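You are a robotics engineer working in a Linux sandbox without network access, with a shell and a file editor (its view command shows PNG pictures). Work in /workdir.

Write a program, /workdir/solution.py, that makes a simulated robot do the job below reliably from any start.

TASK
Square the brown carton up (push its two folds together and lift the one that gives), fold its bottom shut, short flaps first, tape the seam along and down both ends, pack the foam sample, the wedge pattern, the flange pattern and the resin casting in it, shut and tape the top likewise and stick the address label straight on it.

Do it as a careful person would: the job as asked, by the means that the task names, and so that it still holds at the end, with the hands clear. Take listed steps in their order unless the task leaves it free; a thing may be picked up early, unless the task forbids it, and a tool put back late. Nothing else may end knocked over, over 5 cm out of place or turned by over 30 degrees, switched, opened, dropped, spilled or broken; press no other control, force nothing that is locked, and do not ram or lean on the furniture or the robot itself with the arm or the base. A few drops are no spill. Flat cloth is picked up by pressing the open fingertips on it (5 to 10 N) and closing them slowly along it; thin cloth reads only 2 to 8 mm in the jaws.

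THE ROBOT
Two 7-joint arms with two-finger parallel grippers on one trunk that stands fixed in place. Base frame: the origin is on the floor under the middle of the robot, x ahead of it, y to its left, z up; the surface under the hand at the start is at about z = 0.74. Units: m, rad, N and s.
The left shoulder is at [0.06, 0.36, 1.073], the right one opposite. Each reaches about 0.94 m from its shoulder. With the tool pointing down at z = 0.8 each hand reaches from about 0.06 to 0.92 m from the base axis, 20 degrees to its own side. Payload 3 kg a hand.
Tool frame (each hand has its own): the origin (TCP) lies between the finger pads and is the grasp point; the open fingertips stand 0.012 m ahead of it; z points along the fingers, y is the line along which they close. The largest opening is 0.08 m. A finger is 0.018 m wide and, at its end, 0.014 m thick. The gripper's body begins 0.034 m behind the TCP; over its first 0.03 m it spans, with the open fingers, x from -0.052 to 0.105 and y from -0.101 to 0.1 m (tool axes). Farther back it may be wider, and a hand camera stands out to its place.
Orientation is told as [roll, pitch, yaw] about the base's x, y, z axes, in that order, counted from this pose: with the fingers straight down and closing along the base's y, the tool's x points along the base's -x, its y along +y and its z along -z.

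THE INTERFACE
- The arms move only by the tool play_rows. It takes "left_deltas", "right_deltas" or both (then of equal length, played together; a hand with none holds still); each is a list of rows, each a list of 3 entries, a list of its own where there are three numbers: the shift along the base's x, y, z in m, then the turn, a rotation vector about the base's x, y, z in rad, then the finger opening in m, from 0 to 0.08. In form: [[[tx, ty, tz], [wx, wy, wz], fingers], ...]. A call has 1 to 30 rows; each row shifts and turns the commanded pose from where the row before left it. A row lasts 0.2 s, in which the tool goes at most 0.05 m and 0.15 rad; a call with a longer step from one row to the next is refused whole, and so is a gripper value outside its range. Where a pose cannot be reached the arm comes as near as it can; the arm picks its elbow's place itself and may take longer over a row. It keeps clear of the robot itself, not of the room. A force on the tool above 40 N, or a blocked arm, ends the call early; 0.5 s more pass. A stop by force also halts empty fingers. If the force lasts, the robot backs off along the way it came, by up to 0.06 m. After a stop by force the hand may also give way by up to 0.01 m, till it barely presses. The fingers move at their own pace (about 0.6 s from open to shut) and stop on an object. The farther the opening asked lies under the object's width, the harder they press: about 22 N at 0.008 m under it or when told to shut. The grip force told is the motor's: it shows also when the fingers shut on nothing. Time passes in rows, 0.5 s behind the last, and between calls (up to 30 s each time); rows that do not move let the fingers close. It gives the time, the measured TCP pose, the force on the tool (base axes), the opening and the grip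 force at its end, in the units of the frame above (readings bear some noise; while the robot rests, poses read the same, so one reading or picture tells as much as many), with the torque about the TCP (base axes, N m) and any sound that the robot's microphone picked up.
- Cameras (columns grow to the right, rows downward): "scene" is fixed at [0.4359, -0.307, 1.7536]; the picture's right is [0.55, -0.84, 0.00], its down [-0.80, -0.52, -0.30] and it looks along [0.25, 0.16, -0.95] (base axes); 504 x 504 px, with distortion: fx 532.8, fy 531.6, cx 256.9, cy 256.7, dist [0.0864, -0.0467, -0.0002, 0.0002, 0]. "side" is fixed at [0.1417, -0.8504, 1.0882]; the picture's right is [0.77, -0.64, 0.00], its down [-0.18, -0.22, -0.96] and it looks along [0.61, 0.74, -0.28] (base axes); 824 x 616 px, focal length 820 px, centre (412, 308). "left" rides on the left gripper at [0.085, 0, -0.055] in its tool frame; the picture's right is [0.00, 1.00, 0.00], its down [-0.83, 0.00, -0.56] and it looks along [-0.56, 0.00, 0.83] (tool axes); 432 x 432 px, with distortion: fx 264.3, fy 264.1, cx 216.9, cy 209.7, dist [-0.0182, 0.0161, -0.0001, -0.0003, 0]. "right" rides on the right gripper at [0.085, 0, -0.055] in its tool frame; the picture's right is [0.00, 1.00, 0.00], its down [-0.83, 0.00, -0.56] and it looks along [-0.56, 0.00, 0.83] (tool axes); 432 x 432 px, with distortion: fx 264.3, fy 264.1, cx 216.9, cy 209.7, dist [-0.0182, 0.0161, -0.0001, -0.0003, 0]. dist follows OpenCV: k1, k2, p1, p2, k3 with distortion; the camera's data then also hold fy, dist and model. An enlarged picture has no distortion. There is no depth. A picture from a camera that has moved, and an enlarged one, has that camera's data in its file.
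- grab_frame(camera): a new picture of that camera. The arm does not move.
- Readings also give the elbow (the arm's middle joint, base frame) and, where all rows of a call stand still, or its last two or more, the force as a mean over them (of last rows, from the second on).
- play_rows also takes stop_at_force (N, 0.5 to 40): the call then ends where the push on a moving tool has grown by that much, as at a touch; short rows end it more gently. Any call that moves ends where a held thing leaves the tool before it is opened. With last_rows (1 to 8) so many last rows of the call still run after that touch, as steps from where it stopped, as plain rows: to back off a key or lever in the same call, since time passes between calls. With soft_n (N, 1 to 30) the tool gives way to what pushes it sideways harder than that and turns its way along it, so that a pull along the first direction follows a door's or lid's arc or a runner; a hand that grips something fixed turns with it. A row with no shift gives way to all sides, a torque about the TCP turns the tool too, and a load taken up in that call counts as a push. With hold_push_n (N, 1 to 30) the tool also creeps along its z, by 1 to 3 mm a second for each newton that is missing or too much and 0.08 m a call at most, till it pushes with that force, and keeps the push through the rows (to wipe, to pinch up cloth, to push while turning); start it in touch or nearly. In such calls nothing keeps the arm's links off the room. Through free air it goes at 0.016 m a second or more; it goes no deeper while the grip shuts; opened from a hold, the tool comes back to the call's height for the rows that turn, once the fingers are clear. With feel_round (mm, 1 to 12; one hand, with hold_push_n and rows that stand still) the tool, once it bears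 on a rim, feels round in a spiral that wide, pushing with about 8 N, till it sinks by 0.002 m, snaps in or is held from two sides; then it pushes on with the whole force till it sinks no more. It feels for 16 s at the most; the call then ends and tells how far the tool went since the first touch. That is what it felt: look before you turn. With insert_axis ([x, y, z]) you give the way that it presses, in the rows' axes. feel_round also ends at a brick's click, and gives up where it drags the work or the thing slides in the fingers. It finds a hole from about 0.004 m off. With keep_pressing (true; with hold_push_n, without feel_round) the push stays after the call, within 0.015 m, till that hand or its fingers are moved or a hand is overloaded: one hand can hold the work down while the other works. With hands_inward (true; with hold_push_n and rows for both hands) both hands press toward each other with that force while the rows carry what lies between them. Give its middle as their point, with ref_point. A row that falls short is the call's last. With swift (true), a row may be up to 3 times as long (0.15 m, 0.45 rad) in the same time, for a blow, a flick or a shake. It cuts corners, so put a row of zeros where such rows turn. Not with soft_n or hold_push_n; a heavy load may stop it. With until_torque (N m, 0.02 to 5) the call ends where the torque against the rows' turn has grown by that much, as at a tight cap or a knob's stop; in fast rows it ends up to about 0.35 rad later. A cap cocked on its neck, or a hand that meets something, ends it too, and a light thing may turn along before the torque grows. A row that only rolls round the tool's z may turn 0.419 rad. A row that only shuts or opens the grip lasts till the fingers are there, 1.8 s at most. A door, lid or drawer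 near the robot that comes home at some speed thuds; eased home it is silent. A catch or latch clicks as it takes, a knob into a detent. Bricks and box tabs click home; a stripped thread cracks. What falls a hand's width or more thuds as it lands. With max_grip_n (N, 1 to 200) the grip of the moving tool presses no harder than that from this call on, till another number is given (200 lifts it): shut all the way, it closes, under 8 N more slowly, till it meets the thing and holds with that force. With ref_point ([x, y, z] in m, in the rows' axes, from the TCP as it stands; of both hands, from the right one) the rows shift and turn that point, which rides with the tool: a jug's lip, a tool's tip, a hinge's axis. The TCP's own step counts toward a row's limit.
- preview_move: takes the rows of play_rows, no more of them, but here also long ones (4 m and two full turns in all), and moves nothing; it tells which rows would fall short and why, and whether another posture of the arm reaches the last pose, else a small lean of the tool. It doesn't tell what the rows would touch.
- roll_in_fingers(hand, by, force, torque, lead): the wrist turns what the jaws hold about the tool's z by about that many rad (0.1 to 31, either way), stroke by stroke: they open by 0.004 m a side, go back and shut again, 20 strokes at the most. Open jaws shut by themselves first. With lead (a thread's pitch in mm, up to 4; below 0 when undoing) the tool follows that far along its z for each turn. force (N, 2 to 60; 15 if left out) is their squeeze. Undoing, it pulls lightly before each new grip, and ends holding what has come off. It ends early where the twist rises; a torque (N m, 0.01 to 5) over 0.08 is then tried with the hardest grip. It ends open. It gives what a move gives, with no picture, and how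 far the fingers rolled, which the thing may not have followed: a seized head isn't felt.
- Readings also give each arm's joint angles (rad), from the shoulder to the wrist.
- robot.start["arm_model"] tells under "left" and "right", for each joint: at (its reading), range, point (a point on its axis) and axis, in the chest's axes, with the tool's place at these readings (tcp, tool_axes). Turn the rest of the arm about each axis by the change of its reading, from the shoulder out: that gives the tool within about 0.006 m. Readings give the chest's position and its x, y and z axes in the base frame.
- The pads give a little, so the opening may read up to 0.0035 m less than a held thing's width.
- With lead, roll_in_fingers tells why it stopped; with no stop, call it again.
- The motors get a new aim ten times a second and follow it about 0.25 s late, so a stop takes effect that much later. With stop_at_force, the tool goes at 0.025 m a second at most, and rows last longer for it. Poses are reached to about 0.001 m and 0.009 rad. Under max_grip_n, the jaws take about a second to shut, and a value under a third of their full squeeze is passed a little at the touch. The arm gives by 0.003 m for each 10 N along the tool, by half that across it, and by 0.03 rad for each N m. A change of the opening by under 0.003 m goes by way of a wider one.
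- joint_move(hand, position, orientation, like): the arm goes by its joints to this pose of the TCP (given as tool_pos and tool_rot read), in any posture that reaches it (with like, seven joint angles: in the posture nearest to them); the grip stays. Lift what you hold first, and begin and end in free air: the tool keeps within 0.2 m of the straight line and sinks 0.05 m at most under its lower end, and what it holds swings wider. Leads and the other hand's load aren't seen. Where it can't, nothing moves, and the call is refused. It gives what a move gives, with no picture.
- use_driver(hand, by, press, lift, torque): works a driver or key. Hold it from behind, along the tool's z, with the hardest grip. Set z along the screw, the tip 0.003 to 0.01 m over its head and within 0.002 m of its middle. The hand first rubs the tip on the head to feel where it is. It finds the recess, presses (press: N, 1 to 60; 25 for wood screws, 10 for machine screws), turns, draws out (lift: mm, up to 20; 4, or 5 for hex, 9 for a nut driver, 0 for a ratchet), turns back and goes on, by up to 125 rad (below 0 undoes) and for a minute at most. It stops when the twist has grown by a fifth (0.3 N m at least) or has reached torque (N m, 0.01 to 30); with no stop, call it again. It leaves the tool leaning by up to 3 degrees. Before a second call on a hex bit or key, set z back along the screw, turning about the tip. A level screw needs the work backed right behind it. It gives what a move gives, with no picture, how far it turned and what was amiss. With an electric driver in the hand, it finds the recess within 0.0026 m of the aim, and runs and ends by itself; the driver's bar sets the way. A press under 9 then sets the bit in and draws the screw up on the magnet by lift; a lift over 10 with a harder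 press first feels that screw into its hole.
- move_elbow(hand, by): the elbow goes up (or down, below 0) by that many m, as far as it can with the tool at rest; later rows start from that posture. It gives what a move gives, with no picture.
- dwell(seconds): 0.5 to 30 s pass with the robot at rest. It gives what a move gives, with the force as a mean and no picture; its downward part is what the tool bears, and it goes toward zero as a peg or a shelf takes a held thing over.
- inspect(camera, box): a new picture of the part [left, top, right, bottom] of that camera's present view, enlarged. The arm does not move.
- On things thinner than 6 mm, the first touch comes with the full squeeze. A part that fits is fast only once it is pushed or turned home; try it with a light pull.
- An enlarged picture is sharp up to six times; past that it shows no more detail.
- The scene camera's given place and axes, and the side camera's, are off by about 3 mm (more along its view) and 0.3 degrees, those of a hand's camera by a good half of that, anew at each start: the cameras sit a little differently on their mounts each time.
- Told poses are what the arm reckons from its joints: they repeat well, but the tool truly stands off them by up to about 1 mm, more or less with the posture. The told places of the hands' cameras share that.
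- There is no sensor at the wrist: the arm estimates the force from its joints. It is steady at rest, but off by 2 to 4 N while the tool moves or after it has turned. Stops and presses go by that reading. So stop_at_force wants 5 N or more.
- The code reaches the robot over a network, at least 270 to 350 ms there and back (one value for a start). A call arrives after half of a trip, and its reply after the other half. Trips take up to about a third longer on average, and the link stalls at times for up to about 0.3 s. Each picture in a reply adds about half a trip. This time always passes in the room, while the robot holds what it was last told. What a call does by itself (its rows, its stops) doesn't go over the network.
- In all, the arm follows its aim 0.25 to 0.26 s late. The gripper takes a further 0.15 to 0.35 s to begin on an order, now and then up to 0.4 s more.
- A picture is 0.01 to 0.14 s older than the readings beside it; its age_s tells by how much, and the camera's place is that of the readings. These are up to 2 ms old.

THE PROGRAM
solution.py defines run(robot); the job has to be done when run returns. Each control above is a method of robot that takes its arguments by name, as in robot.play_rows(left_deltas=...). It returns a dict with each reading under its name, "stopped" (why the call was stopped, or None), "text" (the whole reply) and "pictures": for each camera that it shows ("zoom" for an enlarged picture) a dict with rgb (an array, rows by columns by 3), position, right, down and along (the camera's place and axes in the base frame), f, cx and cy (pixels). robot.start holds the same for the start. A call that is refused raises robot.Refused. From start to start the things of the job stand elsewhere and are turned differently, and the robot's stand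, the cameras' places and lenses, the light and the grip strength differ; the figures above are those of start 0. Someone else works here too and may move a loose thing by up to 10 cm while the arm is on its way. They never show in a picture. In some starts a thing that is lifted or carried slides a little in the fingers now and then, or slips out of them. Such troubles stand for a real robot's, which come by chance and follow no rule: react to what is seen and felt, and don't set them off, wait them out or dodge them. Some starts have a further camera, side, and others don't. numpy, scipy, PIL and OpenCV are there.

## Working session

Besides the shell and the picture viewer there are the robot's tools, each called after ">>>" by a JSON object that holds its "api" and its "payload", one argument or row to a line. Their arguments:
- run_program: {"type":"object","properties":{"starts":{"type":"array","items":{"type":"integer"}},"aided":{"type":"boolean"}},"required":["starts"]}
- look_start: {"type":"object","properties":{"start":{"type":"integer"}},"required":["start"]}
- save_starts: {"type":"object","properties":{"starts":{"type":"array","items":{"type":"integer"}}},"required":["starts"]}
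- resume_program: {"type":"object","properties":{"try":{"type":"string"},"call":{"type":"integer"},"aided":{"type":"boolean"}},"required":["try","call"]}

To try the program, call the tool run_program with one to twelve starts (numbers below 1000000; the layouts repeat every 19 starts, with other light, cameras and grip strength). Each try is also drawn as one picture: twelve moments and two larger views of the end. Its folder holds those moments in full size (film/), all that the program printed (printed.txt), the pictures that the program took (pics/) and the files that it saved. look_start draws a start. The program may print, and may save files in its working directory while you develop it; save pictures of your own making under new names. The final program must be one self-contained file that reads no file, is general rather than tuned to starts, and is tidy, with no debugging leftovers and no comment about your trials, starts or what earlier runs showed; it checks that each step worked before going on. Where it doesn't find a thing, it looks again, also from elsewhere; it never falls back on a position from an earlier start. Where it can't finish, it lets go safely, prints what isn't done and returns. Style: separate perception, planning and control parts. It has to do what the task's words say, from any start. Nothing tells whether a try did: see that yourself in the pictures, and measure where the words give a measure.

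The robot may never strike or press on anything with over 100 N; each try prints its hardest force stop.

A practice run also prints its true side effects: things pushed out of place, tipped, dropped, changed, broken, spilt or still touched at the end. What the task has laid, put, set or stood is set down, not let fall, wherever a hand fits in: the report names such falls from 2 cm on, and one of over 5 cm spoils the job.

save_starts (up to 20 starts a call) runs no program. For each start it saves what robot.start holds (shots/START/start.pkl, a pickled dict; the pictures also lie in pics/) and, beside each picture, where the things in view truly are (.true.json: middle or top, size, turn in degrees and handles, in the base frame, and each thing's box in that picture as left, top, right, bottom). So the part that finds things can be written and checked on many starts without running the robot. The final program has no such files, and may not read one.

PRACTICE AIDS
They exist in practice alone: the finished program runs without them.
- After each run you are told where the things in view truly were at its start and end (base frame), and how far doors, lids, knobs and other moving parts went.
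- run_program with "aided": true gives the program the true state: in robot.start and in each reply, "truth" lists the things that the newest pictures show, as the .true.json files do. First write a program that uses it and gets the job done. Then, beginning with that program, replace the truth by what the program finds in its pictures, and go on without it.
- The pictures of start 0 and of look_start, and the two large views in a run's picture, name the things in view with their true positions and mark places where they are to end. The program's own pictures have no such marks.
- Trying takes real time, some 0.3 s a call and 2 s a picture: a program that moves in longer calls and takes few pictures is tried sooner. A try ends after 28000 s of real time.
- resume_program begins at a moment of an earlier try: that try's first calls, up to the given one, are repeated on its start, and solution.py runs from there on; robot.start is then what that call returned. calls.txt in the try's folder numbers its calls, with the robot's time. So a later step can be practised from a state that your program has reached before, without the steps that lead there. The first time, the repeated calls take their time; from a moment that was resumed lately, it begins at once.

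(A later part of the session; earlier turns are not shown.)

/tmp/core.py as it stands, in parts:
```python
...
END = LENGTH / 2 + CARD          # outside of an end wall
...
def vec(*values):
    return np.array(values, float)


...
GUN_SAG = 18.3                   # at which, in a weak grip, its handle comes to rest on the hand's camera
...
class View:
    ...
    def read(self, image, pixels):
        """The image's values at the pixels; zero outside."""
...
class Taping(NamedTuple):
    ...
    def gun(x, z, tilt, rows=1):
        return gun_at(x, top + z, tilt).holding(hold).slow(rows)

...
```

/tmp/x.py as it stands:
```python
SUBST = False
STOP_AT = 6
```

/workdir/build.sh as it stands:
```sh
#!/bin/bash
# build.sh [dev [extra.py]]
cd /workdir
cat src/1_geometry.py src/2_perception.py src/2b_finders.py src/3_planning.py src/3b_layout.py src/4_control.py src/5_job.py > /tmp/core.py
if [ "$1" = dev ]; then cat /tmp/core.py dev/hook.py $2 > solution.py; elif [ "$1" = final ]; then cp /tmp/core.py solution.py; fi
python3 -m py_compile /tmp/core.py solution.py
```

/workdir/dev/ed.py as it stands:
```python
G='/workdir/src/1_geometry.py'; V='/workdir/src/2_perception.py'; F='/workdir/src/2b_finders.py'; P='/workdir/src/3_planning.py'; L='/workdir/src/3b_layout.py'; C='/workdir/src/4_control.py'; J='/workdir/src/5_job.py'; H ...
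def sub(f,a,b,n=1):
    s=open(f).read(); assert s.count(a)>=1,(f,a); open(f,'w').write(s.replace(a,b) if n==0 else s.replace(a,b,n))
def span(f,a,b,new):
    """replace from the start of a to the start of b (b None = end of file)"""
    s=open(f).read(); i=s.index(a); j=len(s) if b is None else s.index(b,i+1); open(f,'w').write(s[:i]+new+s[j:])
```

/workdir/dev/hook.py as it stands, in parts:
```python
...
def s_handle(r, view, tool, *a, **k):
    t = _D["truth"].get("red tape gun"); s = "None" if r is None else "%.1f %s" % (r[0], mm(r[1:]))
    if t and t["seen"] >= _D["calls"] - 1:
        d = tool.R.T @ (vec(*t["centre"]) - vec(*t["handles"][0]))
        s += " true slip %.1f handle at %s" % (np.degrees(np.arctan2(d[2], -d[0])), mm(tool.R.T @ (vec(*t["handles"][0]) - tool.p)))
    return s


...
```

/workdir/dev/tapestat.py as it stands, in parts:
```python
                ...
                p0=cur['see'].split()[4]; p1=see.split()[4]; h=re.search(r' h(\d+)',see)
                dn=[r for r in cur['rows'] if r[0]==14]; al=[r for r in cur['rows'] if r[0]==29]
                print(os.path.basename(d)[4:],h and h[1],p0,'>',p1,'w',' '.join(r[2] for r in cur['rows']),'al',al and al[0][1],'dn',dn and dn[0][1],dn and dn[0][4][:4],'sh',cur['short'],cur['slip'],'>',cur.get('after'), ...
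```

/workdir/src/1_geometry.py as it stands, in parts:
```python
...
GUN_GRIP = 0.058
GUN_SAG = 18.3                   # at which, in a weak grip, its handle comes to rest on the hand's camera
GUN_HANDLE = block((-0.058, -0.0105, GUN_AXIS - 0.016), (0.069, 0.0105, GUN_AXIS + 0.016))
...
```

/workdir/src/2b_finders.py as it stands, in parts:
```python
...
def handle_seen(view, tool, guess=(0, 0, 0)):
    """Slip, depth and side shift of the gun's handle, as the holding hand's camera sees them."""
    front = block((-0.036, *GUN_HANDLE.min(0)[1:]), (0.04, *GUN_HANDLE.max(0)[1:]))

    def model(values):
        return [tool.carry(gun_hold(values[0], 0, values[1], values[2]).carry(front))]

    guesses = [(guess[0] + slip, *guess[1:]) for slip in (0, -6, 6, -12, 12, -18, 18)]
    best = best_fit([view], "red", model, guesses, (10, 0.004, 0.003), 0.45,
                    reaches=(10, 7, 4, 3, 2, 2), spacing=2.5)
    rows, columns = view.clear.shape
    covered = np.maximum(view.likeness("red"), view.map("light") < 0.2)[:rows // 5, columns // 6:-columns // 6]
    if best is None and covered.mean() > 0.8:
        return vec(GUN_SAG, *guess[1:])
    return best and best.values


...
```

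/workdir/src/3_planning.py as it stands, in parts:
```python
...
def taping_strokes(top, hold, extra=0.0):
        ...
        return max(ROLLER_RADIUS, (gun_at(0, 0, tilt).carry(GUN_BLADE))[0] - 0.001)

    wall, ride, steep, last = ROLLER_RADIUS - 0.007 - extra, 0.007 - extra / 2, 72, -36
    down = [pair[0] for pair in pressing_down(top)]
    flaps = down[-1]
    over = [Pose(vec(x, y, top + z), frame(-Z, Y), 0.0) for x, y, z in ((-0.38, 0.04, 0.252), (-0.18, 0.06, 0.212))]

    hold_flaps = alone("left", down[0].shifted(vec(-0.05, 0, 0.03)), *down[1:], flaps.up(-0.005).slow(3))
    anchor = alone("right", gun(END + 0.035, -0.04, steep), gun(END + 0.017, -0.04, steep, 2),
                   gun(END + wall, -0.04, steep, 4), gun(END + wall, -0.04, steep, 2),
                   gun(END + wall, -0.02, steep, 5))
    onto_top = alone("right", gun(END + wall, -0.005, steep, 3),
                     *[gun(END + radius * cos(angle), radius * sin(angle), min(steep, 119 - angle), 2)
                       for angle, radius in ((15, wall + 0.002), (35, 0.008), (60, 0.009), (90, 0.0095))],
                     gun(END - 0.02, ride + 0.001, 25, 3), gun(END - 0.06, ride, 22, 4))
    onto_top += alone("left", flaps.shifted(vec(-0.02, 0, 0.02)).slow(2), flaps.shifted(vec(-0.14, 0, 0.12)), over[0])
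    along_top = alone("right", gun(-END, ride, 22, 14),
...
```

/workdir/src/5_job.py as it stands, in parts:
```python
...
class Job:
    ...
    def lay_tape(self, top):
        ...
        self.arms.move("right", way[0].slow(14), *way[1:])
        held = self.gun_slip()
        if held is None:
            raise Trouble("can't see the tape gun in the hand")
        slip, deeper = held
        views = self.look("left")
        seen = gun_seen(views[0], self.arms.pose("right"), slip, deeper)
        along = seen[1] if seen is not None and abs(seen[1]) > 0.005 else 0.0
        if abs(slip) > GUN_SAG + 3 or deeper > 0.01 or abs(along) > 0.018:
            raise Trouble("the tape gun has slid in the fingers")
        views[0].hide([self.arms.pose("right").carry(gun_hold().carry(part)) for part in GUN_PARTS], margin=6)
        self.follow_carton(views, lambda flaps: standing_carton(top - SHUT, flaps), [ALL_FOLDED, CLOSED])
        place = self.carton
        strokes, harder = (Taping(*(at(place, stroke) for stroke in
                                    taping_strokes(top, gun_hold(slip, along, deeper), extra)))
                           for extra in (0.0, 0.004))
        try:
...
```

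```bash
cd /workdir && grep -E "lay_tape|TAPE_COVER|HANDLE|GUN_SEEN|MOVED" runs/059_start66/log.txt | cut -c1-220 | sed -n 1,22p
```

```text
[81 221] TAPE_COVER [0. 0. 0.] cpu0.0
[87 234] HANDLE_SEEN 2.4 1,-0 true slip -0.2 handle at 59,0,1 cpu0.1
[89 244]   tape/lay_tape 30  r504,-386,1070 F4,0,-4 w22 q-0.2,-0.5,0.4,2.8,-1.9,0.9,-0.4 g20
[90 246]   tape/lay_tape 4  r491,-370,1084 F5,0,-4 w22 q-0.2,-0.6,0.3,2.9,-2.6,0.8,0.0 g20
[91 246] HANDLE_SEEN 18.3 1,-0 true slip 18.6 handle at 57,0,-17 cpu0.0
[92 246] GUN_SEEN None cpu0.0
[93 252]   tape/lay_tape 22  l591,-39,934 F-1,-2,10 w34 q0.6,0.5,-0.0,1.8,0.8,0.9,-1.9 g0
[94 256]   tape/lay_tape 17  r494,-355,1031 F4,2,-5 w22 q-0.1,-0.2,0.4,2.9,-2.4,1.5,0.4 g20
[95 260]   tape/lay_tape 14  r496,-352,1031 F4,2,-4 w22 q-0.1,-0.2,0.4,2.9,-2.3,1.5,0.4 g20
[96 267] MOVED tape/lay_tape 566,-123,-107.0 -> 565,-89,-112.0
[96 267]   tape/lay_tape 30  l659,140,1092 F-0,-2,-1 w0 q0.4,0.4,-0.2,1.5,0.4,1.5,-2.2 g15 r556,-154,1102 F4,1,-6 w22 q0.0,-0.1,0.6,2.6,-2.3,1.4,-0.7 g20
[97 270]   tape/lay_tape 8  l713,229,1171 F1,-2,-2 w0 q0.3,0.4,-0.1,1.3,0.0,1.5,-3.3 g15 r556,-155,1102 F4,2,-6 w22 q0.0,-0.1,0.6,2.6,-2.3,1.4,-0.7 g20
[98 276]   tape/lay_tape 29  r650,158,988 F1,1,-7 w22 q0.4,0.8,0.6,1.7,-2.4,1.4,-2.1 g20
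[101 284]   tape/lay_tape 20  l620,-121,932 F-3,-1,12 w0 q0.2,0.9,0.8,1.3,-0.7,1.2,-2.4 g15
[102 288]   tape/lay_tape 15  r648,152,954 F2,0,-6 w22 q0.5,0.8,0.5,1.7,-2.4,1.4,-2.1 g20
[103 292]   tape/lay_tape/lift_left_hand 16  l713,228,1171 F-0,-2,-2 w0 q-0.5,0.5,1.0,1.3,-0.4,1.5,-3.0 g16
[104 299] MOVED tape/lay_tape 565,-89,-112.0 -> 556,-100,-114.0
[104 299]   tape/lay_tape 28  r505,-318,1158 F3,2,-7 w22 q-0.0,-0.6,0.4,2.9,-2.4,1.1,-0.2 g21
[107 308] HANDLE_SEEN 18.3 1,-0 true slip 19.1 handle at 57,0,-17 cpu0.0
[114 323] TAPE_COVER [0.    0.012 0.   ] cpu0.0
[121 328] TAPE_COVER [0. 0. 0.] cpu0.0
[132 354] HANDLE_SEEN 1.4 1,-0 true slip -0.1 handle at 59,0,-0 cpu0.0
```

```bash
cd /workdir && python3 - <<'E'
exec(open('dev/ed.py').read())
sub(G,"GUN_SAG = 18.3                   #","GUN_SAG = -18.4                  #")
sub(J,"abs(slip) > GUN_SAG + 3 or","abs(slip) > 21 or")
sub(F,"return vec(GUN_SAG, *guess[1:])","return guess + vec(GUN_SAG, 0, 0)")
sub(H,"np.degrees(np.arctan2(d[2], -d[0]))","-np.degrees(np.arctan2(d[2], -d[0]))")
E
./build.sh dev /tmp/x.py
```

```text
(no output)
```

>>> {"api": "resume_program", "payload": {
  "try": "058_start66",
  "call": 78,
  "aided": true
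}}

```text
start 66: the program ran to its end; ended at 316 s after 35 calls; force stops 0; side effects: none; picture: runs/060_start66/film.png
truly, at the start (base frame, m): brown carton middle [0.62, -0.256, 0.742], turned -110.0 degrees; foam sample middle [0.598, 0.046, 0.755], turned -85.0 degrees; brown carton inside top [0.58, -0.242, 0.823], turned -110.0 degrees; wedge pattern middle [0.682, 0.179, 0.753], turned 58.0 degrees; flange pattern middle [0.506, 0.059, 0.755], turned 170.0 degrees; resin casting middle [0.402, 0.1, 0.757], turned 73.0 degrees; address label middle [0.705, 0.04, 0.815], turned -90.0 degrees; label feeder middle [0.731, 0.04, 0.777], turned -90.0 degrees; brown carton back bottom flap middle [0.482, -0.376, 0.751], turned to 0.0 degrees (shut 90.0, open 0.0); brown carton back wall middle [0.566, -0.406, 0.751], turned to 178.0 degrees (shut 90.0, open 0.0); brown carton right bottom flap middle [0.476, -0.406, 0.745], turned to -0.0 degrees (shut 90.0, open 0.0); brown carton front bottom flap middle [0.536, -0.226, 0.742], turned to 0.0 degrees (shut 90.0, open 0.0); brown carton left bottom flap middle [0.55, -0.199, 0.748], turned to 0.0 degrees (shut 90.0, open 0.0); brown carton left wall middle [0.63, -0.228, 0.748], turned to 2.0 degrees (shut 90.0, open 0.0); brown carton back top flap middle [0.65, -0.436, 0.751], turned to 0.0 degrees (shut 90.0, open 0.0); brown carton front top flap middle [0.704, -0.286, 0.742], turned to 0.0 degrees (shut 90.0, open 0.0)
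truly, at the end (base frame, m): brown carton middle [0.487, -0.101, 0.869], turned -106.0 degrees; foam sample middle [0.568, 0.218, 0.755], turned -45.0 degrees; brown carton inside top [0.565, -0.124, 0.911], turned -106.0 degrees; wedge pattern middle [0.69, 0.201, 0.753], turned 90.0 degrees; flange pattern middle [0.51, 0.14, 0.755], turned -143.0 degrees; resin casting middle [0.402, 0.1, 0.757], turned 73.0 degrees; address label middle [0.705, 0.04, 0.815], turned -90.0 degrees; brown carton left bottom flap middle [0.585, -0.056, 0.913], turned to 90.0 degrees (shut 90.0, open 0.0); brown carton right bottom flap middle [0.546, -0.193, 0.913], turned to 90.0 degrees (shut 90.0, open 0.0); brown carton front bottom flap middle [0.526, -0.112, 0.917], turned to 90.3 degrees (shut 90.0, open 0.0); brown carton left wall middle [0.597, -0.017, 0.869], turned to 89.3 degrees (shut 90.0, open 0.0); brown carton right wall middle [0.534, -0.232, 0.869], turned to 89.3 degrees (shut 90.0, open 0.0); brown carton back bottom flap middle [0.605, -0.137, 0.917], turned to 90.3 degrees (shut 90.0, open 0.0); brown carton back wall middle [0.644, -0.148, 0.869], turned to 90.7 degrees (shut 90.0, open 0.0); brown carton left top flap middle [0.597, -0.017, 0.784], turned to 0.0 degrees (shut 90.0, open 0.0); brown carton right top flap middle [0.534, -0.232, 0.784], turned to 0.0 degrees (shut 90.0, open 0.0)
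truly, parts that move: brown carton back bottom flap turns from 90 (shut) to 0 (open) degrees: 0 at the start, 0 to 90.3 on the way, 90.3 at the end; brown carton back wall turns from 90 (shut) to 0 (open) degrees: 178 at the start, 90.7 to 178 on the way, 90.7 at the end; brown carton right bottom flap turns from 90 (shut) to 0 (open) degrees: -0 at the start, -0 to 90 on the way, 90 at the end; brown carton front bottom flap turns from 90 (shut) to 0 (open) degrees: 0 at the start, 0 to 90.3 on the way, 90.3 at the end; brown carton left bottom flap turns from 90 (shut) to 0 (open) degrees: 0 at the start, 0 to 90 on the way, 90 at the end; brown carton left wall turns from 90 (shut) to 0 (open) degrees: 2 at the start, 2 to 89.3 on the way, 89.3 at the end; brown carton back top flap turns from 90 (shut) to 0 (open) degrees: 0 at the start, 0 to 1.5 on the way, 1.1 at the end; brown carton front top flap turns from 90 (shut) to 0 (open) degrees: 0 at the start, 0 to 1.7 on the way, 1 at the end
All done.
```

```bash
cd /workdir && grep -E "lay_tape|TAPE_COVER|HANDLE|GUN_SEEN|MOVED|return_gun|PREVIEW" runs/060_start66/log.txt | cut -c1-200 | sed -n 2,26p; ls runs/060_start66/film | head -20
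```

```text
[87 233] HANDLE_SEEN 2.4 1,-0 true slip 0.1 handle at 58,0,1 cpu0.0
[89 242]   tape/lay_tape 30  r504,-384,1070 F3,2,-6 w22 q-0.2,-0.5,0.4,2.8,-1.9,0.9,-0.4 g20
[90 244]   tape/lay_tape 4  r490,-369,1084 F4,0,-3 w22 q-0.2,-0.6,0.3,2.9,-2.6,0.8,0.0 g20
[91 244] HANDLE_SEEN -16.0 1,-0 true slip -19.2 handle at 54,0,-17 cpu0.0
[92 244] GUN_SEEN [-18.579   0.001  -0.      0.001] cpu0.0
[93 250]   tape/lay_tape 22  l591,-38,934 F-1,-1,12 w34 q0.6,0.5,-0.1,1.8,0.8,0.9,-1.9 g0
[94 253]   tape/lay_tape 17  r486,-382,1026 F4,-0,-3 w22 q0.5,-0.6,-0.6,2.9,-2.9,0.7,0.0 g20 SHORT right row 4: joint 5 at its end (1 is at the shoulder); short by 0.015 m and 0.087 rad)
[95 256]   tape/lay_tape 13  r495,-355,1031 F3,-3,-4 w22 q0.9,-0.7,-1.0,2.9,-2.7,0.8,-0.3 g20  rip
[96 263]   tape/lay_tape 30  l658,140,1092 F-1,-3,-0 w0 q0.4,0.4,-0.2,1.5,0.4,1.5,-2.2 g15 r556,-152,1108 F3,-1,3 w23 q0.9,-0.2,-0.3,2.5,-1.7,1.0,-1.3 g20  rip, rip
[97 265]   tape/lay_tape 8  l713,228,1171 F1,-3,-2 w0 q0.3,0.4,-0.2,1.3,0.1,1.5,-3.3 g15 r556,-152,1108 F2,-1,4 w23 q0.9,-0.2,-0.3,2.5,-1.7,1.0,-1.3 g20
[98 272]   tape/lay_tape 29  r650,159,989 F0,1,-7 w22 q1.1,1.0,-0.2,1.1,-1.4,1.5,-2.4 g20  rip, rip, rip
[100 273] PREVIEW every row is in reach
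[101 279]   tape/lay_tape 20  l622,-120,931 F-1,-1,8 w0 q0.7,0.7,-0.0,1.3,0.0,1.1,-2.7 g16
[102 282]   tape/lay_tape 15  r648,153,953 F1,1,-8 w23 q1.1,1.1,-0.2,1.1,-1.3,1.5,-2.3 g20  rip, rip
[103 286]   tape/lay_tape/lift_left_hand 16  l713,228,1171 F0,-2,-2 w0 q0.3,0.4,-0.1,1.3,0.0,1.5,-3.3 g16
[104 293]   tape/lay_tape 28  r506,-317,1158 F4,-0,-4 w22 q0.7,-0.8,-0.5,2.8,-2.0,0.7,-1.1 g20  snap
[105 298]   tape/return_gun 23  r611,-499,958 F0,0,-4 w22 q0.6,0.3,-0.9,2.1,0.3,0.8,-2.0 g20
[106 302]   tape/return_gun 14  r560,-680,867 F1,1,-4 w22 q0.3,0.7,-1.0,2.0,0.8,0.9,-1.2 g20
[107 302] HANDLE_SEEN -16.0 1,-0 true slip -18.6 handle at 55,0,-17 cpu0.0
[108 305]   tape/return_gun 6  r560,-680,784 F1,0,-3 w22 q0.1,0.7,-0.6,2.1,1.3,0.6,-1.7 g20
[109 306]   tape/return_gun/feel 1  r560,-680,770 F1,-2,3 w22 q0.0,0.7,-0.6,2.0,1.4,0.6,-1.8 g19
[110 310]   tape/return_gun 10  r560,-679,969 F0,0,-0 w50 q0.3,0.3,-1.0,2.2,0.8,0.7,-1.3 g0
[113 315] TAPE_COVER [1.   0.04 0.04] cpu0.0
00_219s.png
01_233s.png
02_233s.png
03_251s.png
04_265s.png
05_265s.png
06_282s.png
07_282s.png
08_299s.png
09_315s.png
10_315s.png
11_316s.png
```

```bash
cd /workdir && python3 - <<'E'
exec(open('dev/ed.py').read())
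sub(P,'gun(END + 0.035, -0.04, steep), gun','gun(END + 0.035, -0.04, steep, 9), gun')
E
printf 'SUBST = False\n' > /tmp/x.py; ./build.sh dev /tmp/x.py; sed -i 's/if r\[0\]==14\]/if r[0]==15]/' dev/tapestat.py
```

```text
(no output)
```

>>> {"api": "run_program", "payload": {
  "starts": [76,77,83,87,88,91,94,85,82,81,78,93],
  "aided": true
}}

```text
start 76: the program ran to its end; ended at 786 s after 297 calls; force stops 0; side effects: none; picture: runs/061_start76/film.png
truly, at the start (base frame, m): brown carton middle [0.703, -0.266, 0.742], turned -73.0 degrees; foam sample middle [0.538, 0.03, 0.755], turned -135.0 degrees; brown carton inside top [0.663, -0.278, 0.823], turned -73.0 degrees; wedge pattern middle [0.657, 0.064, 0.753], turned 43.0 degrees; flange pattern middle [0.534, 0.188, 0.755], turned -4.0 degrees; resin casting middle [0.614, -0.091, 0.757], turned -116.0 degrees; address label middle [0.777, -0.039, 0.815], turned -73.0 degrees; brown carton left bottom flap middle [0.613, -0.262, 0.748], turned to 0.0 degrees (shut 90.0, open 0.0); brown carton front bottom flap middle [0.618, -0.292, 0.742], turned to 0.0 degrees (shut 90.0, open 0.0); brown carton back bottom flap middle [0.665, -0.445, 0.751], turned to 0.0 degrees (shut 90.0, open 0.0); label feeder middle [0.802, -0.031, 0.777], turned -73.0 degrees; brown carton left wall middle [0.694, -0.237, 0.748], turned to 2.0 degrees (shut 90.0, open 0.0); brown carton right bottom flap middle [0.677, -0.472, 0.745], turned to -0.0 degrees (shut 90.0, open 0.0); brown carton back wall middle [0.75, -0.419, 0.751], turned to 178.0 degrees (shut 90.0, open 0.0); brown carton right wall middle [0.759, -0.448, 0.745], turned to 2.0 degrees (shut 90.0, open 0.0); brown carton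 left top flap middle [0.775, -0.212, 0.748], turned to 0.0 degrees (shut 90.0, open 0.0)
truly, at the end (base frame, m): brown carton middle [0.672, -0.298, 0.79], turned -100.0 degrees; foam sample middle [0.593, -0.201, 0.762], turned 170.0 degrees; brown carton inside top [0.591, -0.283, 0.748], turned -100.0 degrees; wedge pattern middle [0.571, -0.354, 0.76], turned 23.0 degrees; flange pattern middle [0.565, -0.316, 0.762], turned -44.0 degrees; resin casting middle [0.579, -0.262, 0.763], turned 174.0 degrees; address label middle [0.557, -0.251, 0.84], turned 171.0 degrees; brown carton right top flap middle [0.578, -0.355, 0.834], turned to 89.9 degrees (shut 90.0, open 0.0); brown carton left top flap middle [0.604, -0.215, 0.834], turned to 89.9 degrees (shut 90.0, open 0.0); brown carton back top flap middle [0.55, -0.279, 0.838], turned to 90.2 degrees (shut 90.0, open 0.0); brown carton right wall middle [0.572, -0.395, 0.79], turned to 89.0 degrees (shut 90.0, open 0.0); brown carton left wall middle [0.61, -0.174, 0.79], turned to 89.0 degrees (shut 90.0, open 0.0); brown carton front top flap middle [0.632, -0.291, 0.838], turned to 90.2 degrees (shut 90.0, open 0.0); brown carton back wall middle [0.51, -0.272, 0.79], turned to 91.0 degrees (shut 90.0, open 0.0); brown carton right bottom flap middle [0.578, -0.355, 0.745], turned to 89.7 degrees (shut 90.0, open 0.0); brown carton left bottom flap middle [0.604, -0.215, 0.745], turned to 89.7 degrees (shut 90.0, open 0.0)
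truly, parts that move: brown carton left bottom flap turns from 90 (shut) to 0 (open) degrees: 0 at the start, 0 to 113.1 on the way, 89.7 at the end; brown carton front bottom flap turns from 90 (shut) to 0 (open) degrees: 0 at the start, 0 to 90.3 on the way, 90 at the end; brown carton back bottom flap turns from 90 (shut) to 0 (open) degrees: 0 at the start, -0.4 to 90.3 on the way, 90 at the end; brown carton left wall turns from 90 (shut) to 0 (open) degrees: 2 at the start, 2 to 91.5 on the way, 89 at the end; brown carton right bottom flap turns from 90 (shut) to 0 (open) degrees: -0 at the start, -0 to 121.9 on the way, 89.7 at the end; brown carton back wall turns from 90 (shut) to 0 (open) degrees: 178 at the start, 88.5 to 178 on the way, 91 at the end; brown carton right wall turns from 90 (shut) to 0 (open) degrees: 2 at the start, 2 to 91.5 on the way, 89 at the end; brown carton left top flap turns from 90 (shut) to 0 (open) degrees: 0 at the start, -0.2 to 110.5 on the way, 89.9 at the end
All done.

start 77: the program ran to its end; ended at 747 s after 281 calls; force stops 0; side effects: none; picture: runs/061_start77/film.png
truly, at the start (base frame, m): foam sample middle [0.447, 0.152, 0.755], turned 104.0 degrees; brown carton inside top [0.683, -0.1, 0.823], turned -148.0 degrees; wedge pattern middle [0.499, 0.033, 0.753], turned 44.0 degrees; flange pattern middle [0.531, 0.288, 0.755], turned 111.0 degrees; resin casting middle [0.627, 0.11, 0.757], turned -86.0 degrees; address label middle [0.755, 0.14, 0.815], turned -90.0 degrees; brown carton back top flap middle [0.617, -0.296, 0.751], turned to 0.0 degrees (shut 90.0, open 0.0); brown carton right top flap middle [0.59, -0.308, 0.745], turned to -0.0 degrees (shut 90.0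, open 0.0); brown carton back wall middle [0.57, -0.22, 0.751], turned to 178.0 degrees (shut 90.0, open 0.0); brown carton right wall middle [0.544, -0.237, 0.745], turned to 2.0 degrees (shut 90.0, open 0.0); brown carton back bottom flap middle [0.523, -0.145, 0.751], turned to 0.0 degrees (shut 90.0, open 0.0); brown carton right bottom flap middle [0.499, -0.164, 0.745], turned to -0.0 degrees (shut 90.0, open 0.0); brown carton front top flap middle [0.753, -0.211, 0.742], turned to 0.0 degrees (shut 90.0, open 0.0); brown carton left top flap middle [0.776, -0.191, 0.748], turned to 0.0 degrees (shut 90.0, open 0.0); brown carton left wall middle [0.731, -0.119, 0.748], turned to 2.0 degrees (shut 90.0, open 0.0); brown carton front bottom flap middle [0.658, -0.06, 0.742], turned to 0.0 degrees (shut 90.0, open 0.0)
truly, at the end (base frame, m): brown carton middle [0.648, -0.149, 0.79], turned -106.0 degrees; foam sample middle [0.582, -0.044, 0.762], turned -18.0 degrees; brown carton inside top [0.57, -0.126, 0.748], turned -106.0 degrees; wedge pattern middle [0.55, -0.193, 0.76], turned 24.0 degrees; flange pattern middle [0.541, -0.147, 0.762], turned 66.0 degrees; resin casting middle [0.56, -0.1, 0.763], turned 164.0 degrees; address label middle [0.536, -0.092, 0.84], turned 165.0 degrees; brown carton right top flap middle [0.549, -0.195, 0.834], turned to 89.9 degrees (shut 90.0, open 0.0); brown carton left top flap middle [0.589, -0.059, 0.834], turned to 89.9 degrees (shut 90.0, open 0.0); brown carton back top flap middle [0.53, -0.116, 0.838], turned to 90.1 degrees (shut 90.0, open 0.0); brown carton right wall middle [0.538, -0.234, 0.79], turned to 89.5 degrees (shut 90.0, open 0.0); brown carton left wall middle [0.6, -0.019, 0.79], turned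 to 89.5 degrees (shut 90.0, open 0.0); brown carton front top flap middle [0.609, -0.138, 0.838], turned to 90.2 degrees (shut 90.0, open 0.0); brown carton back wall middle [0.49, -0.105, 0.79], turned to 90.5 degrees (shut 90.0, open 0.0); brown carton right bottom flap middle [0.549, -0.195, 0.745], turned to 89.7 degrees (shut 90.0, open 0.0); brown carton left bottom flap middle [0.589, -0.059, 0.745], turned to 89.7 degrees (shut 90.0, open 0.0)
truly, parts that move: brown carton back top flap turns from 90 (shut) to 0 (open) degrees: 0 at the start, -45.5 to 90.3 on the way, 90.1 at the end; brown carton right top flap turns from 90 (shut) to 0 (open) degrees: -0 at the start, -0.1 to 110.6 on the way, 89.9 at the end; brown carton back wall turns from 90 (shut) to 0 (open) degrees: 178 at the start, 89.6 to 178 on the way, 90.5 at the end; brown carton right wall turns from 90 (shut) to 0 (open) degrees: 2 at the start, 2 to 90.4 on the way, 89.5 at the end; brown carton back bottom flap turns from 90 (shut) to 0 (open) degrees: 0 at the start, -0.4 to 90.3 on the way, 90 at the end; brown carton right bottom flap turns from 90 (shut) to 0 (open) degrees: -0 at the start, -0 to 119.6 on the way, 89.7 at the end; brown carton front top flap turns from 90 (shut) to 0 (open) degrees: 0 at the start, -29.8 to 90.3 on the way, 90.2 at the end; brown carton left top flap turns from 90 (shut) to 0 (open) degrees: 0 at the start, -0.9 to 109.1 on the way, 89.9 at the end
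All done.

start 83: the program ran to its end; ended at 742 s after 279 calls; force stops 0; side effects: none; picture: runs/061_start83/film.png
truly, at the start (base frame, m): brown carton middle [0.697, -0.18, 0.742], turned -89.0 degrees; foam sample middle [0.58, 0.17, 0.755], turned -175.0 degrees; brown carton inside top [0.655, -0.18, 0.823], turned -89.0 degrees; wedge pattern middle [0.756, 0.189, 0.753], turned -46.0 degrees; flange pattern middle [0.609, -0.014, 0.755], turned -12.0 degrees; resin casting middle [0.638, 0.085, 0.757], turned 122.0 degrees; address label middle [0.832, 0.046, 0.815], turned -108.0 degrees; brown carton front bottom flap middle [0.609, -0.181, 0.742], turned to 0.0 degrees (shut 90.0, open 0.0); brown carton back bottom flap middle [0.61, -0.341, 0.751], turned to 0.0 degrees (shut 90.0, open 0.0); brown carton left bottom flap middle [0.612, -0.151, 0.748], turned to 0.0 degrees (shut 90.0, open 0.0); brown carton right bottom flap middle [0.614, -0.371, 0.745], turned to -0.0 degrees (shut 90.0, open 0.0); brown carton left wall middle [0.697, -0.15, 0.748], turned to 2.0 degrees (shut 90.0, open 0.0); brown carton back wall middle [0.699, -0.34, 0.751], turned to 178.0 degrees (shut 90.0, open 0.0); brown carton right wall middle [0.699, -0.37, 0.745], turned to 2.0 degrees (shut 90.0, open 0.0); brown carton left top flap middle [0.782, -0.149, 0.748], turned to 0.0 degrees (shut 90.0, open 0.0); brown carton front top flap middle [0.786, -0.179, 0.742], turned to 0.0 degrees (shut 90.0, open 0.0)
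truly, at the end (base frame, m): brown carton middle [0.669, -0.148, 0.79], turned -106.0 degrees; foam sample middle [0.602, -0.044, 0.762], turned 164.0 degrees; brown carton inside top [0.59, -0.126, 0.748], turned -106.0 degrees; wedge pattern middle [0.538, -0.2, 0.76], turned 164.0 degrees; flange pattern middle [0.563, -0.153, 0.762], turned -56.0 degrees; resin casting middle [0.579, -0.101, 0.763], turned -14.0 degrees; address label middle [0.557, -0.093, 0.84], turned 166.0 degrees; brown carton right top flap middle [0.571, -0.196, 0.834], turned to 89.9 degrees (shut 90.0, open 0.0); brown carton left top flap middle [0.609, -0.059, 0.834], turned to 89.9 degrees (shut 90.0, open 0.0); brown carton back top flap middle [0.55, -0.117, 0.838], turned to 90.2 degrees (shut 90.0, open 0.0); brown carton right wall middle [0.56, -0.235, 0.79], turned to 89.4 degrees (shut 90.0, open 0.0); brown carton left wall middle [0.62, -0.019, 0.79], turned to 89.4 degrees (shut 90.0, open 0.0); brown carton front top flap middle [0.63, -0.137, 0.838], turned to 90.2 degrees (shut 90.0, open 0.0); brown carton back wall middle [0.511, -0.106, 0.79], turned to 90.6 degrees (shut 90.0, open 0.0); brown carton right bottom flap middle [0.571, -0.196, 0.745], turned to 89.7 degrees (shut 90.0, open 0.0); brown carton left bottom flap middle [0.609, -0.059, 0.745], turned to 89.7 degrees (shut 90.0, open 0.0)
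truly, parts that move: brown carton front bottom flap turns from 90 (shut) to 0 (open) degrees: 0 at the start, -0.5 to 90.3 on the way, 90 at the end; brown carton back bottom flap turns from 90 (shut) to 0 (open) degrees: 0 at the start, -1.1 to 90.3 on the way, 90 at the end; brown carton left bottom flap turns from 90 (shut) to 0 (open) degrees: 0 at the start, 0 to 115.6 on the way, 89.7 at the end; brown carton right bottom flap turns from 90 (shut) to 0 (open) degrees: -0 at the start, -0 to 117.2 on the way, 89.7 at the end; brown carton left wall turns from 90 (shut) to 0 (open) degrees: 2 at the start, 2 to 90.3 on the way, 89.4 at the end; brown carton back wall turns from 90 (shut) to 0 (open) degrees: 178 at the start, 89.7 to 178 on the way, 90.6 at the end; brown carton right wall turns from 90 (shut) to 0 (open) degrees: 2 at the start, 2 to 90.3 on the way, 89.4 at the end; brown carton left top flap turns from 90 (shut) to 0 (open) degrees: 0 at the start, -0.4 to 107.9 on the way, 89.9 at the end
All done.

start 87: the program ran to its end; ended at 309 s after 175 calls; force stops 0; side effects: none; picture: runs/061_start87/film.png
truly, at the start (base frame, m): brown carton middle [0.607, -0.253, 0.742], turned -24.0 degrees; foam sample middle [0.693, -0.075, 0.755], turned -178.0 degrees; brown carton inside top [0.59, -0.291, 0.823], turned -24.0 degrees; wedge pattern middle [0.723, 0.096, 0.753], turned 31.0 degrees; flange pattern middle [0.594, -0.051, 0.755], turned 168.0 degrees; resin casting middle [0.556, 0.074, 0.757], turned 2.0 degrees; address label middle [0.836, -0.044, 0.815], turned -80.0 degrees; brown carton left bottom flap middle [0.545, -0.318, 0.748], turned to 0.0 degrees (shut 90.0, open 0.0); brown carton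 front bottom flap middle [0.571, -0.334, 0.742], turned to 0.0 degrees (shut 90.0, open 0.0); brown carton left wall middle [0.58, -0.241, 0.748], turned to 2.0 degrees (shut 90.0, open 0.0); brown carton left top flap middle [0.614, -0.163, 0.748], turned to 0.0 degrees (shut 90.0, open 0.0); brown carton back bottom flap middle [0.717, -0.399, 0.751], turned to 0.0 degrees (shut 90.0, open 0.0); brown carton front top flap middle [0.643, -0.172, 0.742], turned to 0.0 degrees (shut 90.0, open 0.0); brown carton back wall middle [0.753, -0.318, 0.751], turned to 178.0 degrees (shut 90.0, open 0.0); brown carton right bottom flap middle [0.746, -0.407, 0.745], turned to -0.0 degrees (shut 90.0, open 0.0); brown carton back top flap middle [0.789, -0.236, 0.751], turned to 0.0 degrees (shut 90.0, open 0.0)
truly, at the end (base frame, m): brown carton middle [0.607, -0.253, 0.742], turned -24.0 degrees; foam sample middle [0.744, -0.048, 0.755], turned -178.0 degrees; brown carton inside top [0.59, -0.291, 0.823], turned -24.0 degrees; wedge pattern middle [0.723, 0.096, 0.753], turned 31.0 degrees; flange pattern middle [0.649, 0.18, 0.755], turned 166.0 degrees; resin casting middle [0.551, 0.099, 0.757], turned 90.0 degrees; address label middle [0.836, -0.044, 0.815], turned -80.0 degrees; label feeder middle [0.862, -0.039, 0.777], turned -80.0 degrees; brown carton left top flap middle [0.614, -0.163, 0.748], turned to 0.0 degrees (shut 90.0, open 0.0); brown carton front top flap middle [0.643, -0.172, 0.742], turned to 0.0 degrees (shut 90.0, open 0.0); brown carton back bottom flap middle [0.717, -0.399, 0.751], turned to 0.0 degrees (shut 90.0, open 0.0); brown carton right bottom flap middle [0.746, -0.407, 0.745], turned to -0.0 degrees (shut 90.0, open 0.0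); brown carton back wall middle [0.753, -0.318, 0.751], turned to 178.0 degrees (shut 90.0, open 0.0); brown carton left wall middle [0.58, -0.241, 0.748], turned to 2.0 degrees (shut 90.0, open 0.0); brown carton front bottom flap middle [0.571, -0.334, 0.742], turned to 0.0 degrees (shut 90.0, open 0.0)
truly, parts that move: brown carton left bottom flap turns from 90 (shut) to 0 (open) degrees: 0 at the start, 0 to 0 on the way, 0 at the end; brown carton front bottom flap turns from 90 (shut) to 0 (open) degrees: 0 at the start, 0 to 0 on the way, 0 at the end; brown carton left wall turns from 90 (shut) to 0 (open) degrees: 2 at the start, 2 to 2 on the way, 2 at the end; brown carton left top flap turns from 90 (shut) to 0 (open) degrees: 0 at the start, 0 to 0 on the way, 0 at the end; brown carton back bottom flap turns from 90 (shut) to 0 (open) degrees: 0 at the start, 0 to 0 on the way, 0 at the end; brown carton front top flap turns from 90 (shut) to 0 (open) degrees: 0 at the start, 0 to 0 on the way, 0 at the end; brown carton back wall turns from 90 (shut) to 0 (open) degrees: 178 at the start, 178 to 178 on the way, 178 at the end; brown carton right bottom flap turns from 90 (shut) to 0 (open) degrees: -0 at the start, -0 to -0 on the way, -0 at the end
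Could not make room for the carton: a pose is out of reach
Could not make room for the carton: a pose is out of reach
Could not make room for the carton: a pose is out of reach
Could not make room for the carton: a pose is out of reach
Could not make room for the carton: a pose is out of reach
Could not make room for the carton: a pose is out of reach
Not done: make room for the carton; square the carton up; stand the carton bottom up; fold the bottom shut; tape the bottom; turn the carton upright; open the top wide; pack the foam sample; pack the wedge pattern; pack the flange pattern; pack the resin casting; fold the top shut; tape the top; stick the label on; press the label down

start 88: the program ran to its end; ended at 811 s after 299 calls; force stops 0; side effects: none; picture: runs/061_start88/film.png
truly, at the start (base frame, m): brown carton middle [0.565, -0.318, 0.742], turned 26.0 degrees; foam sample middle [0.658, -0.001, 0.755], turned 74.0 degrees; brown carton inside top [0.583, -0.356, 0.823], turned 26.0 degrees; wedge pattern middle [0.485, 0.174, 0.753], turned 133.0 degrees; flange pattern middle [0.587, 0.132, 0.755], turned 5.0 degrees; resin casting middle [0.459, 0.036, 0.757], turned -157.0 degrees; address label middle [0.777, 0.043, 0.815], turned -62.0 degrees; brown carton left top flap middle [0.5, -0.255, 0.748], turned to 0.0 degrees (shut 90.0, open 0.0); brown carton left wall middle [0.538, -0.331, 0.748], turned to 2.0 degrees (shut 90.0, open 0.0); brown carton front top flap middle [0.525, -0.238, 0.742], turned to 0.0 degrees (shut 90.0, open 0.0); brown carton left bottom flap middle [0.575, -0.407, 0.748], turned to 0.0 degrees (shut 90.0, open 0.0); brown carton front bottom flap middle [0.604, -0.397, 0.742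], turned to 0.0 degrees (shut 90.0, open 0.0); brown carton back top flap middle [0.669, -0.167, 0.751], turned to 0.0 degrees (shut 90.0, open 0.0); brown carton back wall middle [0.708, -0.247, 0.751], turned to 178.0 degrees (shut 90.0, open 0.0); brown carton right top flap middle [0.698, -0.158, 0.745], turned to -0.0 degrees (shut 90.0, open 0.0); brown carton back bottom flap middle [0.747, -0.327, 0.751], turned to 0.0 degrees (shut 90.0, open 0.0)
truly, at the end (base frame, m): brown carton middle [0.67, -0.252, 0.79], turned -101.0 degrees; foam sample middle [0.594, -0.155, 0.762], turned -11.0 degrees; brown carton inside top [0.589, -0.237, 0.748], turned -101.0 degrees; wedge pattern middle [0.574, -0.305, 0.76], turned 25.0 degrees; flange pattern middle [0.564, -0.261, 0.762], turned -37.0 degrees; resin casting middle [0.574, -0.213, 0.763], turned 170.0 degrees; address label middle [0.553, -0.207, 0.84], turned 170.0 degrees; brown carton right top flap middle [0.575, -0.308, 0.834], turned to 89.9 degrees (shut 90.0, open 0.0); brown carton left top flap middle [0.603, -0.169, 0.834], turned to 89.9 degrees (shut 90.0, open 0.0); brown carton back top flap middle [0.548, -0.232, 0.838], turned to 90.2 degrees (shut 90.0, open 0.0); brown carton right wall middle [0.569, -0.348, 0.79], turned to 88.9 degrees (shut 90.0, open 0.0); brown carton left wall middle [0.609, -0.129, 0.79], turned to 88.9 degrees (shut 90.0, open 0.0); brown carton front top flap middle [0.63, -0.245, 0.838], turned to 90.2 degrees (shut 90.0, open 0.0); brown carton back wall middle [0.508, -0.225, 0.79], turned to 91.1 degrees (shut 90.0, open 0.0); brown carton left bottom flap middle [0.603, -0.169, 0.745], turned to 89.7 degrees (shut 90.0, open 0.0); brown carton back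 bottom flap middle [0.548, -0.232, 0.742], turned to 90.0 degrees (shut 90.0, open 0.0)
truly, parts that move: brown carton left top flap turns from 90 (shut) to 0 (open) degrees: 0 at the start, -0.7 to 109.3 on the way, 89.9 at the end; brown carton left wall turns from 90 (shut) to 0 (open) degrees: 2 at the start, 2 to 90 on the way, 88.9 at the end; brown carton front top flap turns from 90 (shut) to 0 (open) degrees: 0 at the start, -36.4 to 90.3 on the way, 90.2 at the end; brown carton left bottom flap turns from 90 (shut) to 0 (open) degrees: 0 at the start, 0 to 114.2 on the way, 89.7 at the end; brown carton front bottom flap turns from 90 (shut) to 0 (open) degrees: 0 at the start, -1.5 to 90.3 on the way, 90 at the end; brown carton back top flap turns from 90 (shut) to 0 (open) degrees: 0 at the start, -49.6 to 90.3 on the way, 90.2 at the end; brown carton back wall turns from 90 (shut) to 0 (open) degrees: 178 at the start, 90 to 178 on the way, 91.1 at the end; brown carton right top flap turns from 90 (shut) to 0 (open) degrees: -0 at the start, -0.1 to 108.8 on the way, 89.9 at the end
All done.

start 91: the program ran to its end; ended at 860 s after 317 calls; force stops 0; side effects: none; picture: runs/061_start91/film.png
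truly, at the start (base frame, m): foam sample middle [0.633, 0.08, 0.755], turned -27.0 degrees; brown carton inside top [0.547, -0.282, 0.823], turned -74.0 degrees; wedge pattern middle [0.472, 0.044, 0.753], turned -122.0 degrees; flange pattern middle [0.758, -0.098, 0.755], turned 125.0 degrees; resin casting middle [0.563, -0.008, 0.757], turned -8.0 degrees; address label middle [0.771, 0.097, 0.815], turned -99.0 degrees; label feeder middle [0.797, 0.093, 0.777], turned -99.0 degrees; brown carton back wall middle [0.632, -0.424, 0.751], turned to 178.0 degrees (shut 90.0, open 0.0); brown carton back bottom flap middle [0.546, -0.449, 0.751], turned to 0.0 degrees (shut 90.0, open 0.0); brown carton left wall middle [0.579, -0.242, 0.748], turned to 2.0 degrees (shut 90.0, open 0.0); brown carton front bottom flap middle [0.502, -0.296, 0.742], turned to 0.0 degrees (shut 90.0, open 0.0); brown carton left bottom flap middle [0.497, -0.265, 0.748], turned to 0.0 degrees (shut 90.0, open 0.0); brown carton right bottom flap middle [0.558, -0.477, 0.745], turned to -0.0 degrees (shut 90.0, open 0.0); brown carton back top flap middle [0.717, -0.4, 0.751], turned to 0.0 degrees (shut 90.0, open 0.0); brown carton front top flap middle [0.672, -0.246, 0.742], turned to 0.0 degrees (shut 90.0, open 0.0); brown carton left top flap middle [0.66, -0.218, 0.748], turned to 0.0 degrees (shut 90.0, open 0.0)
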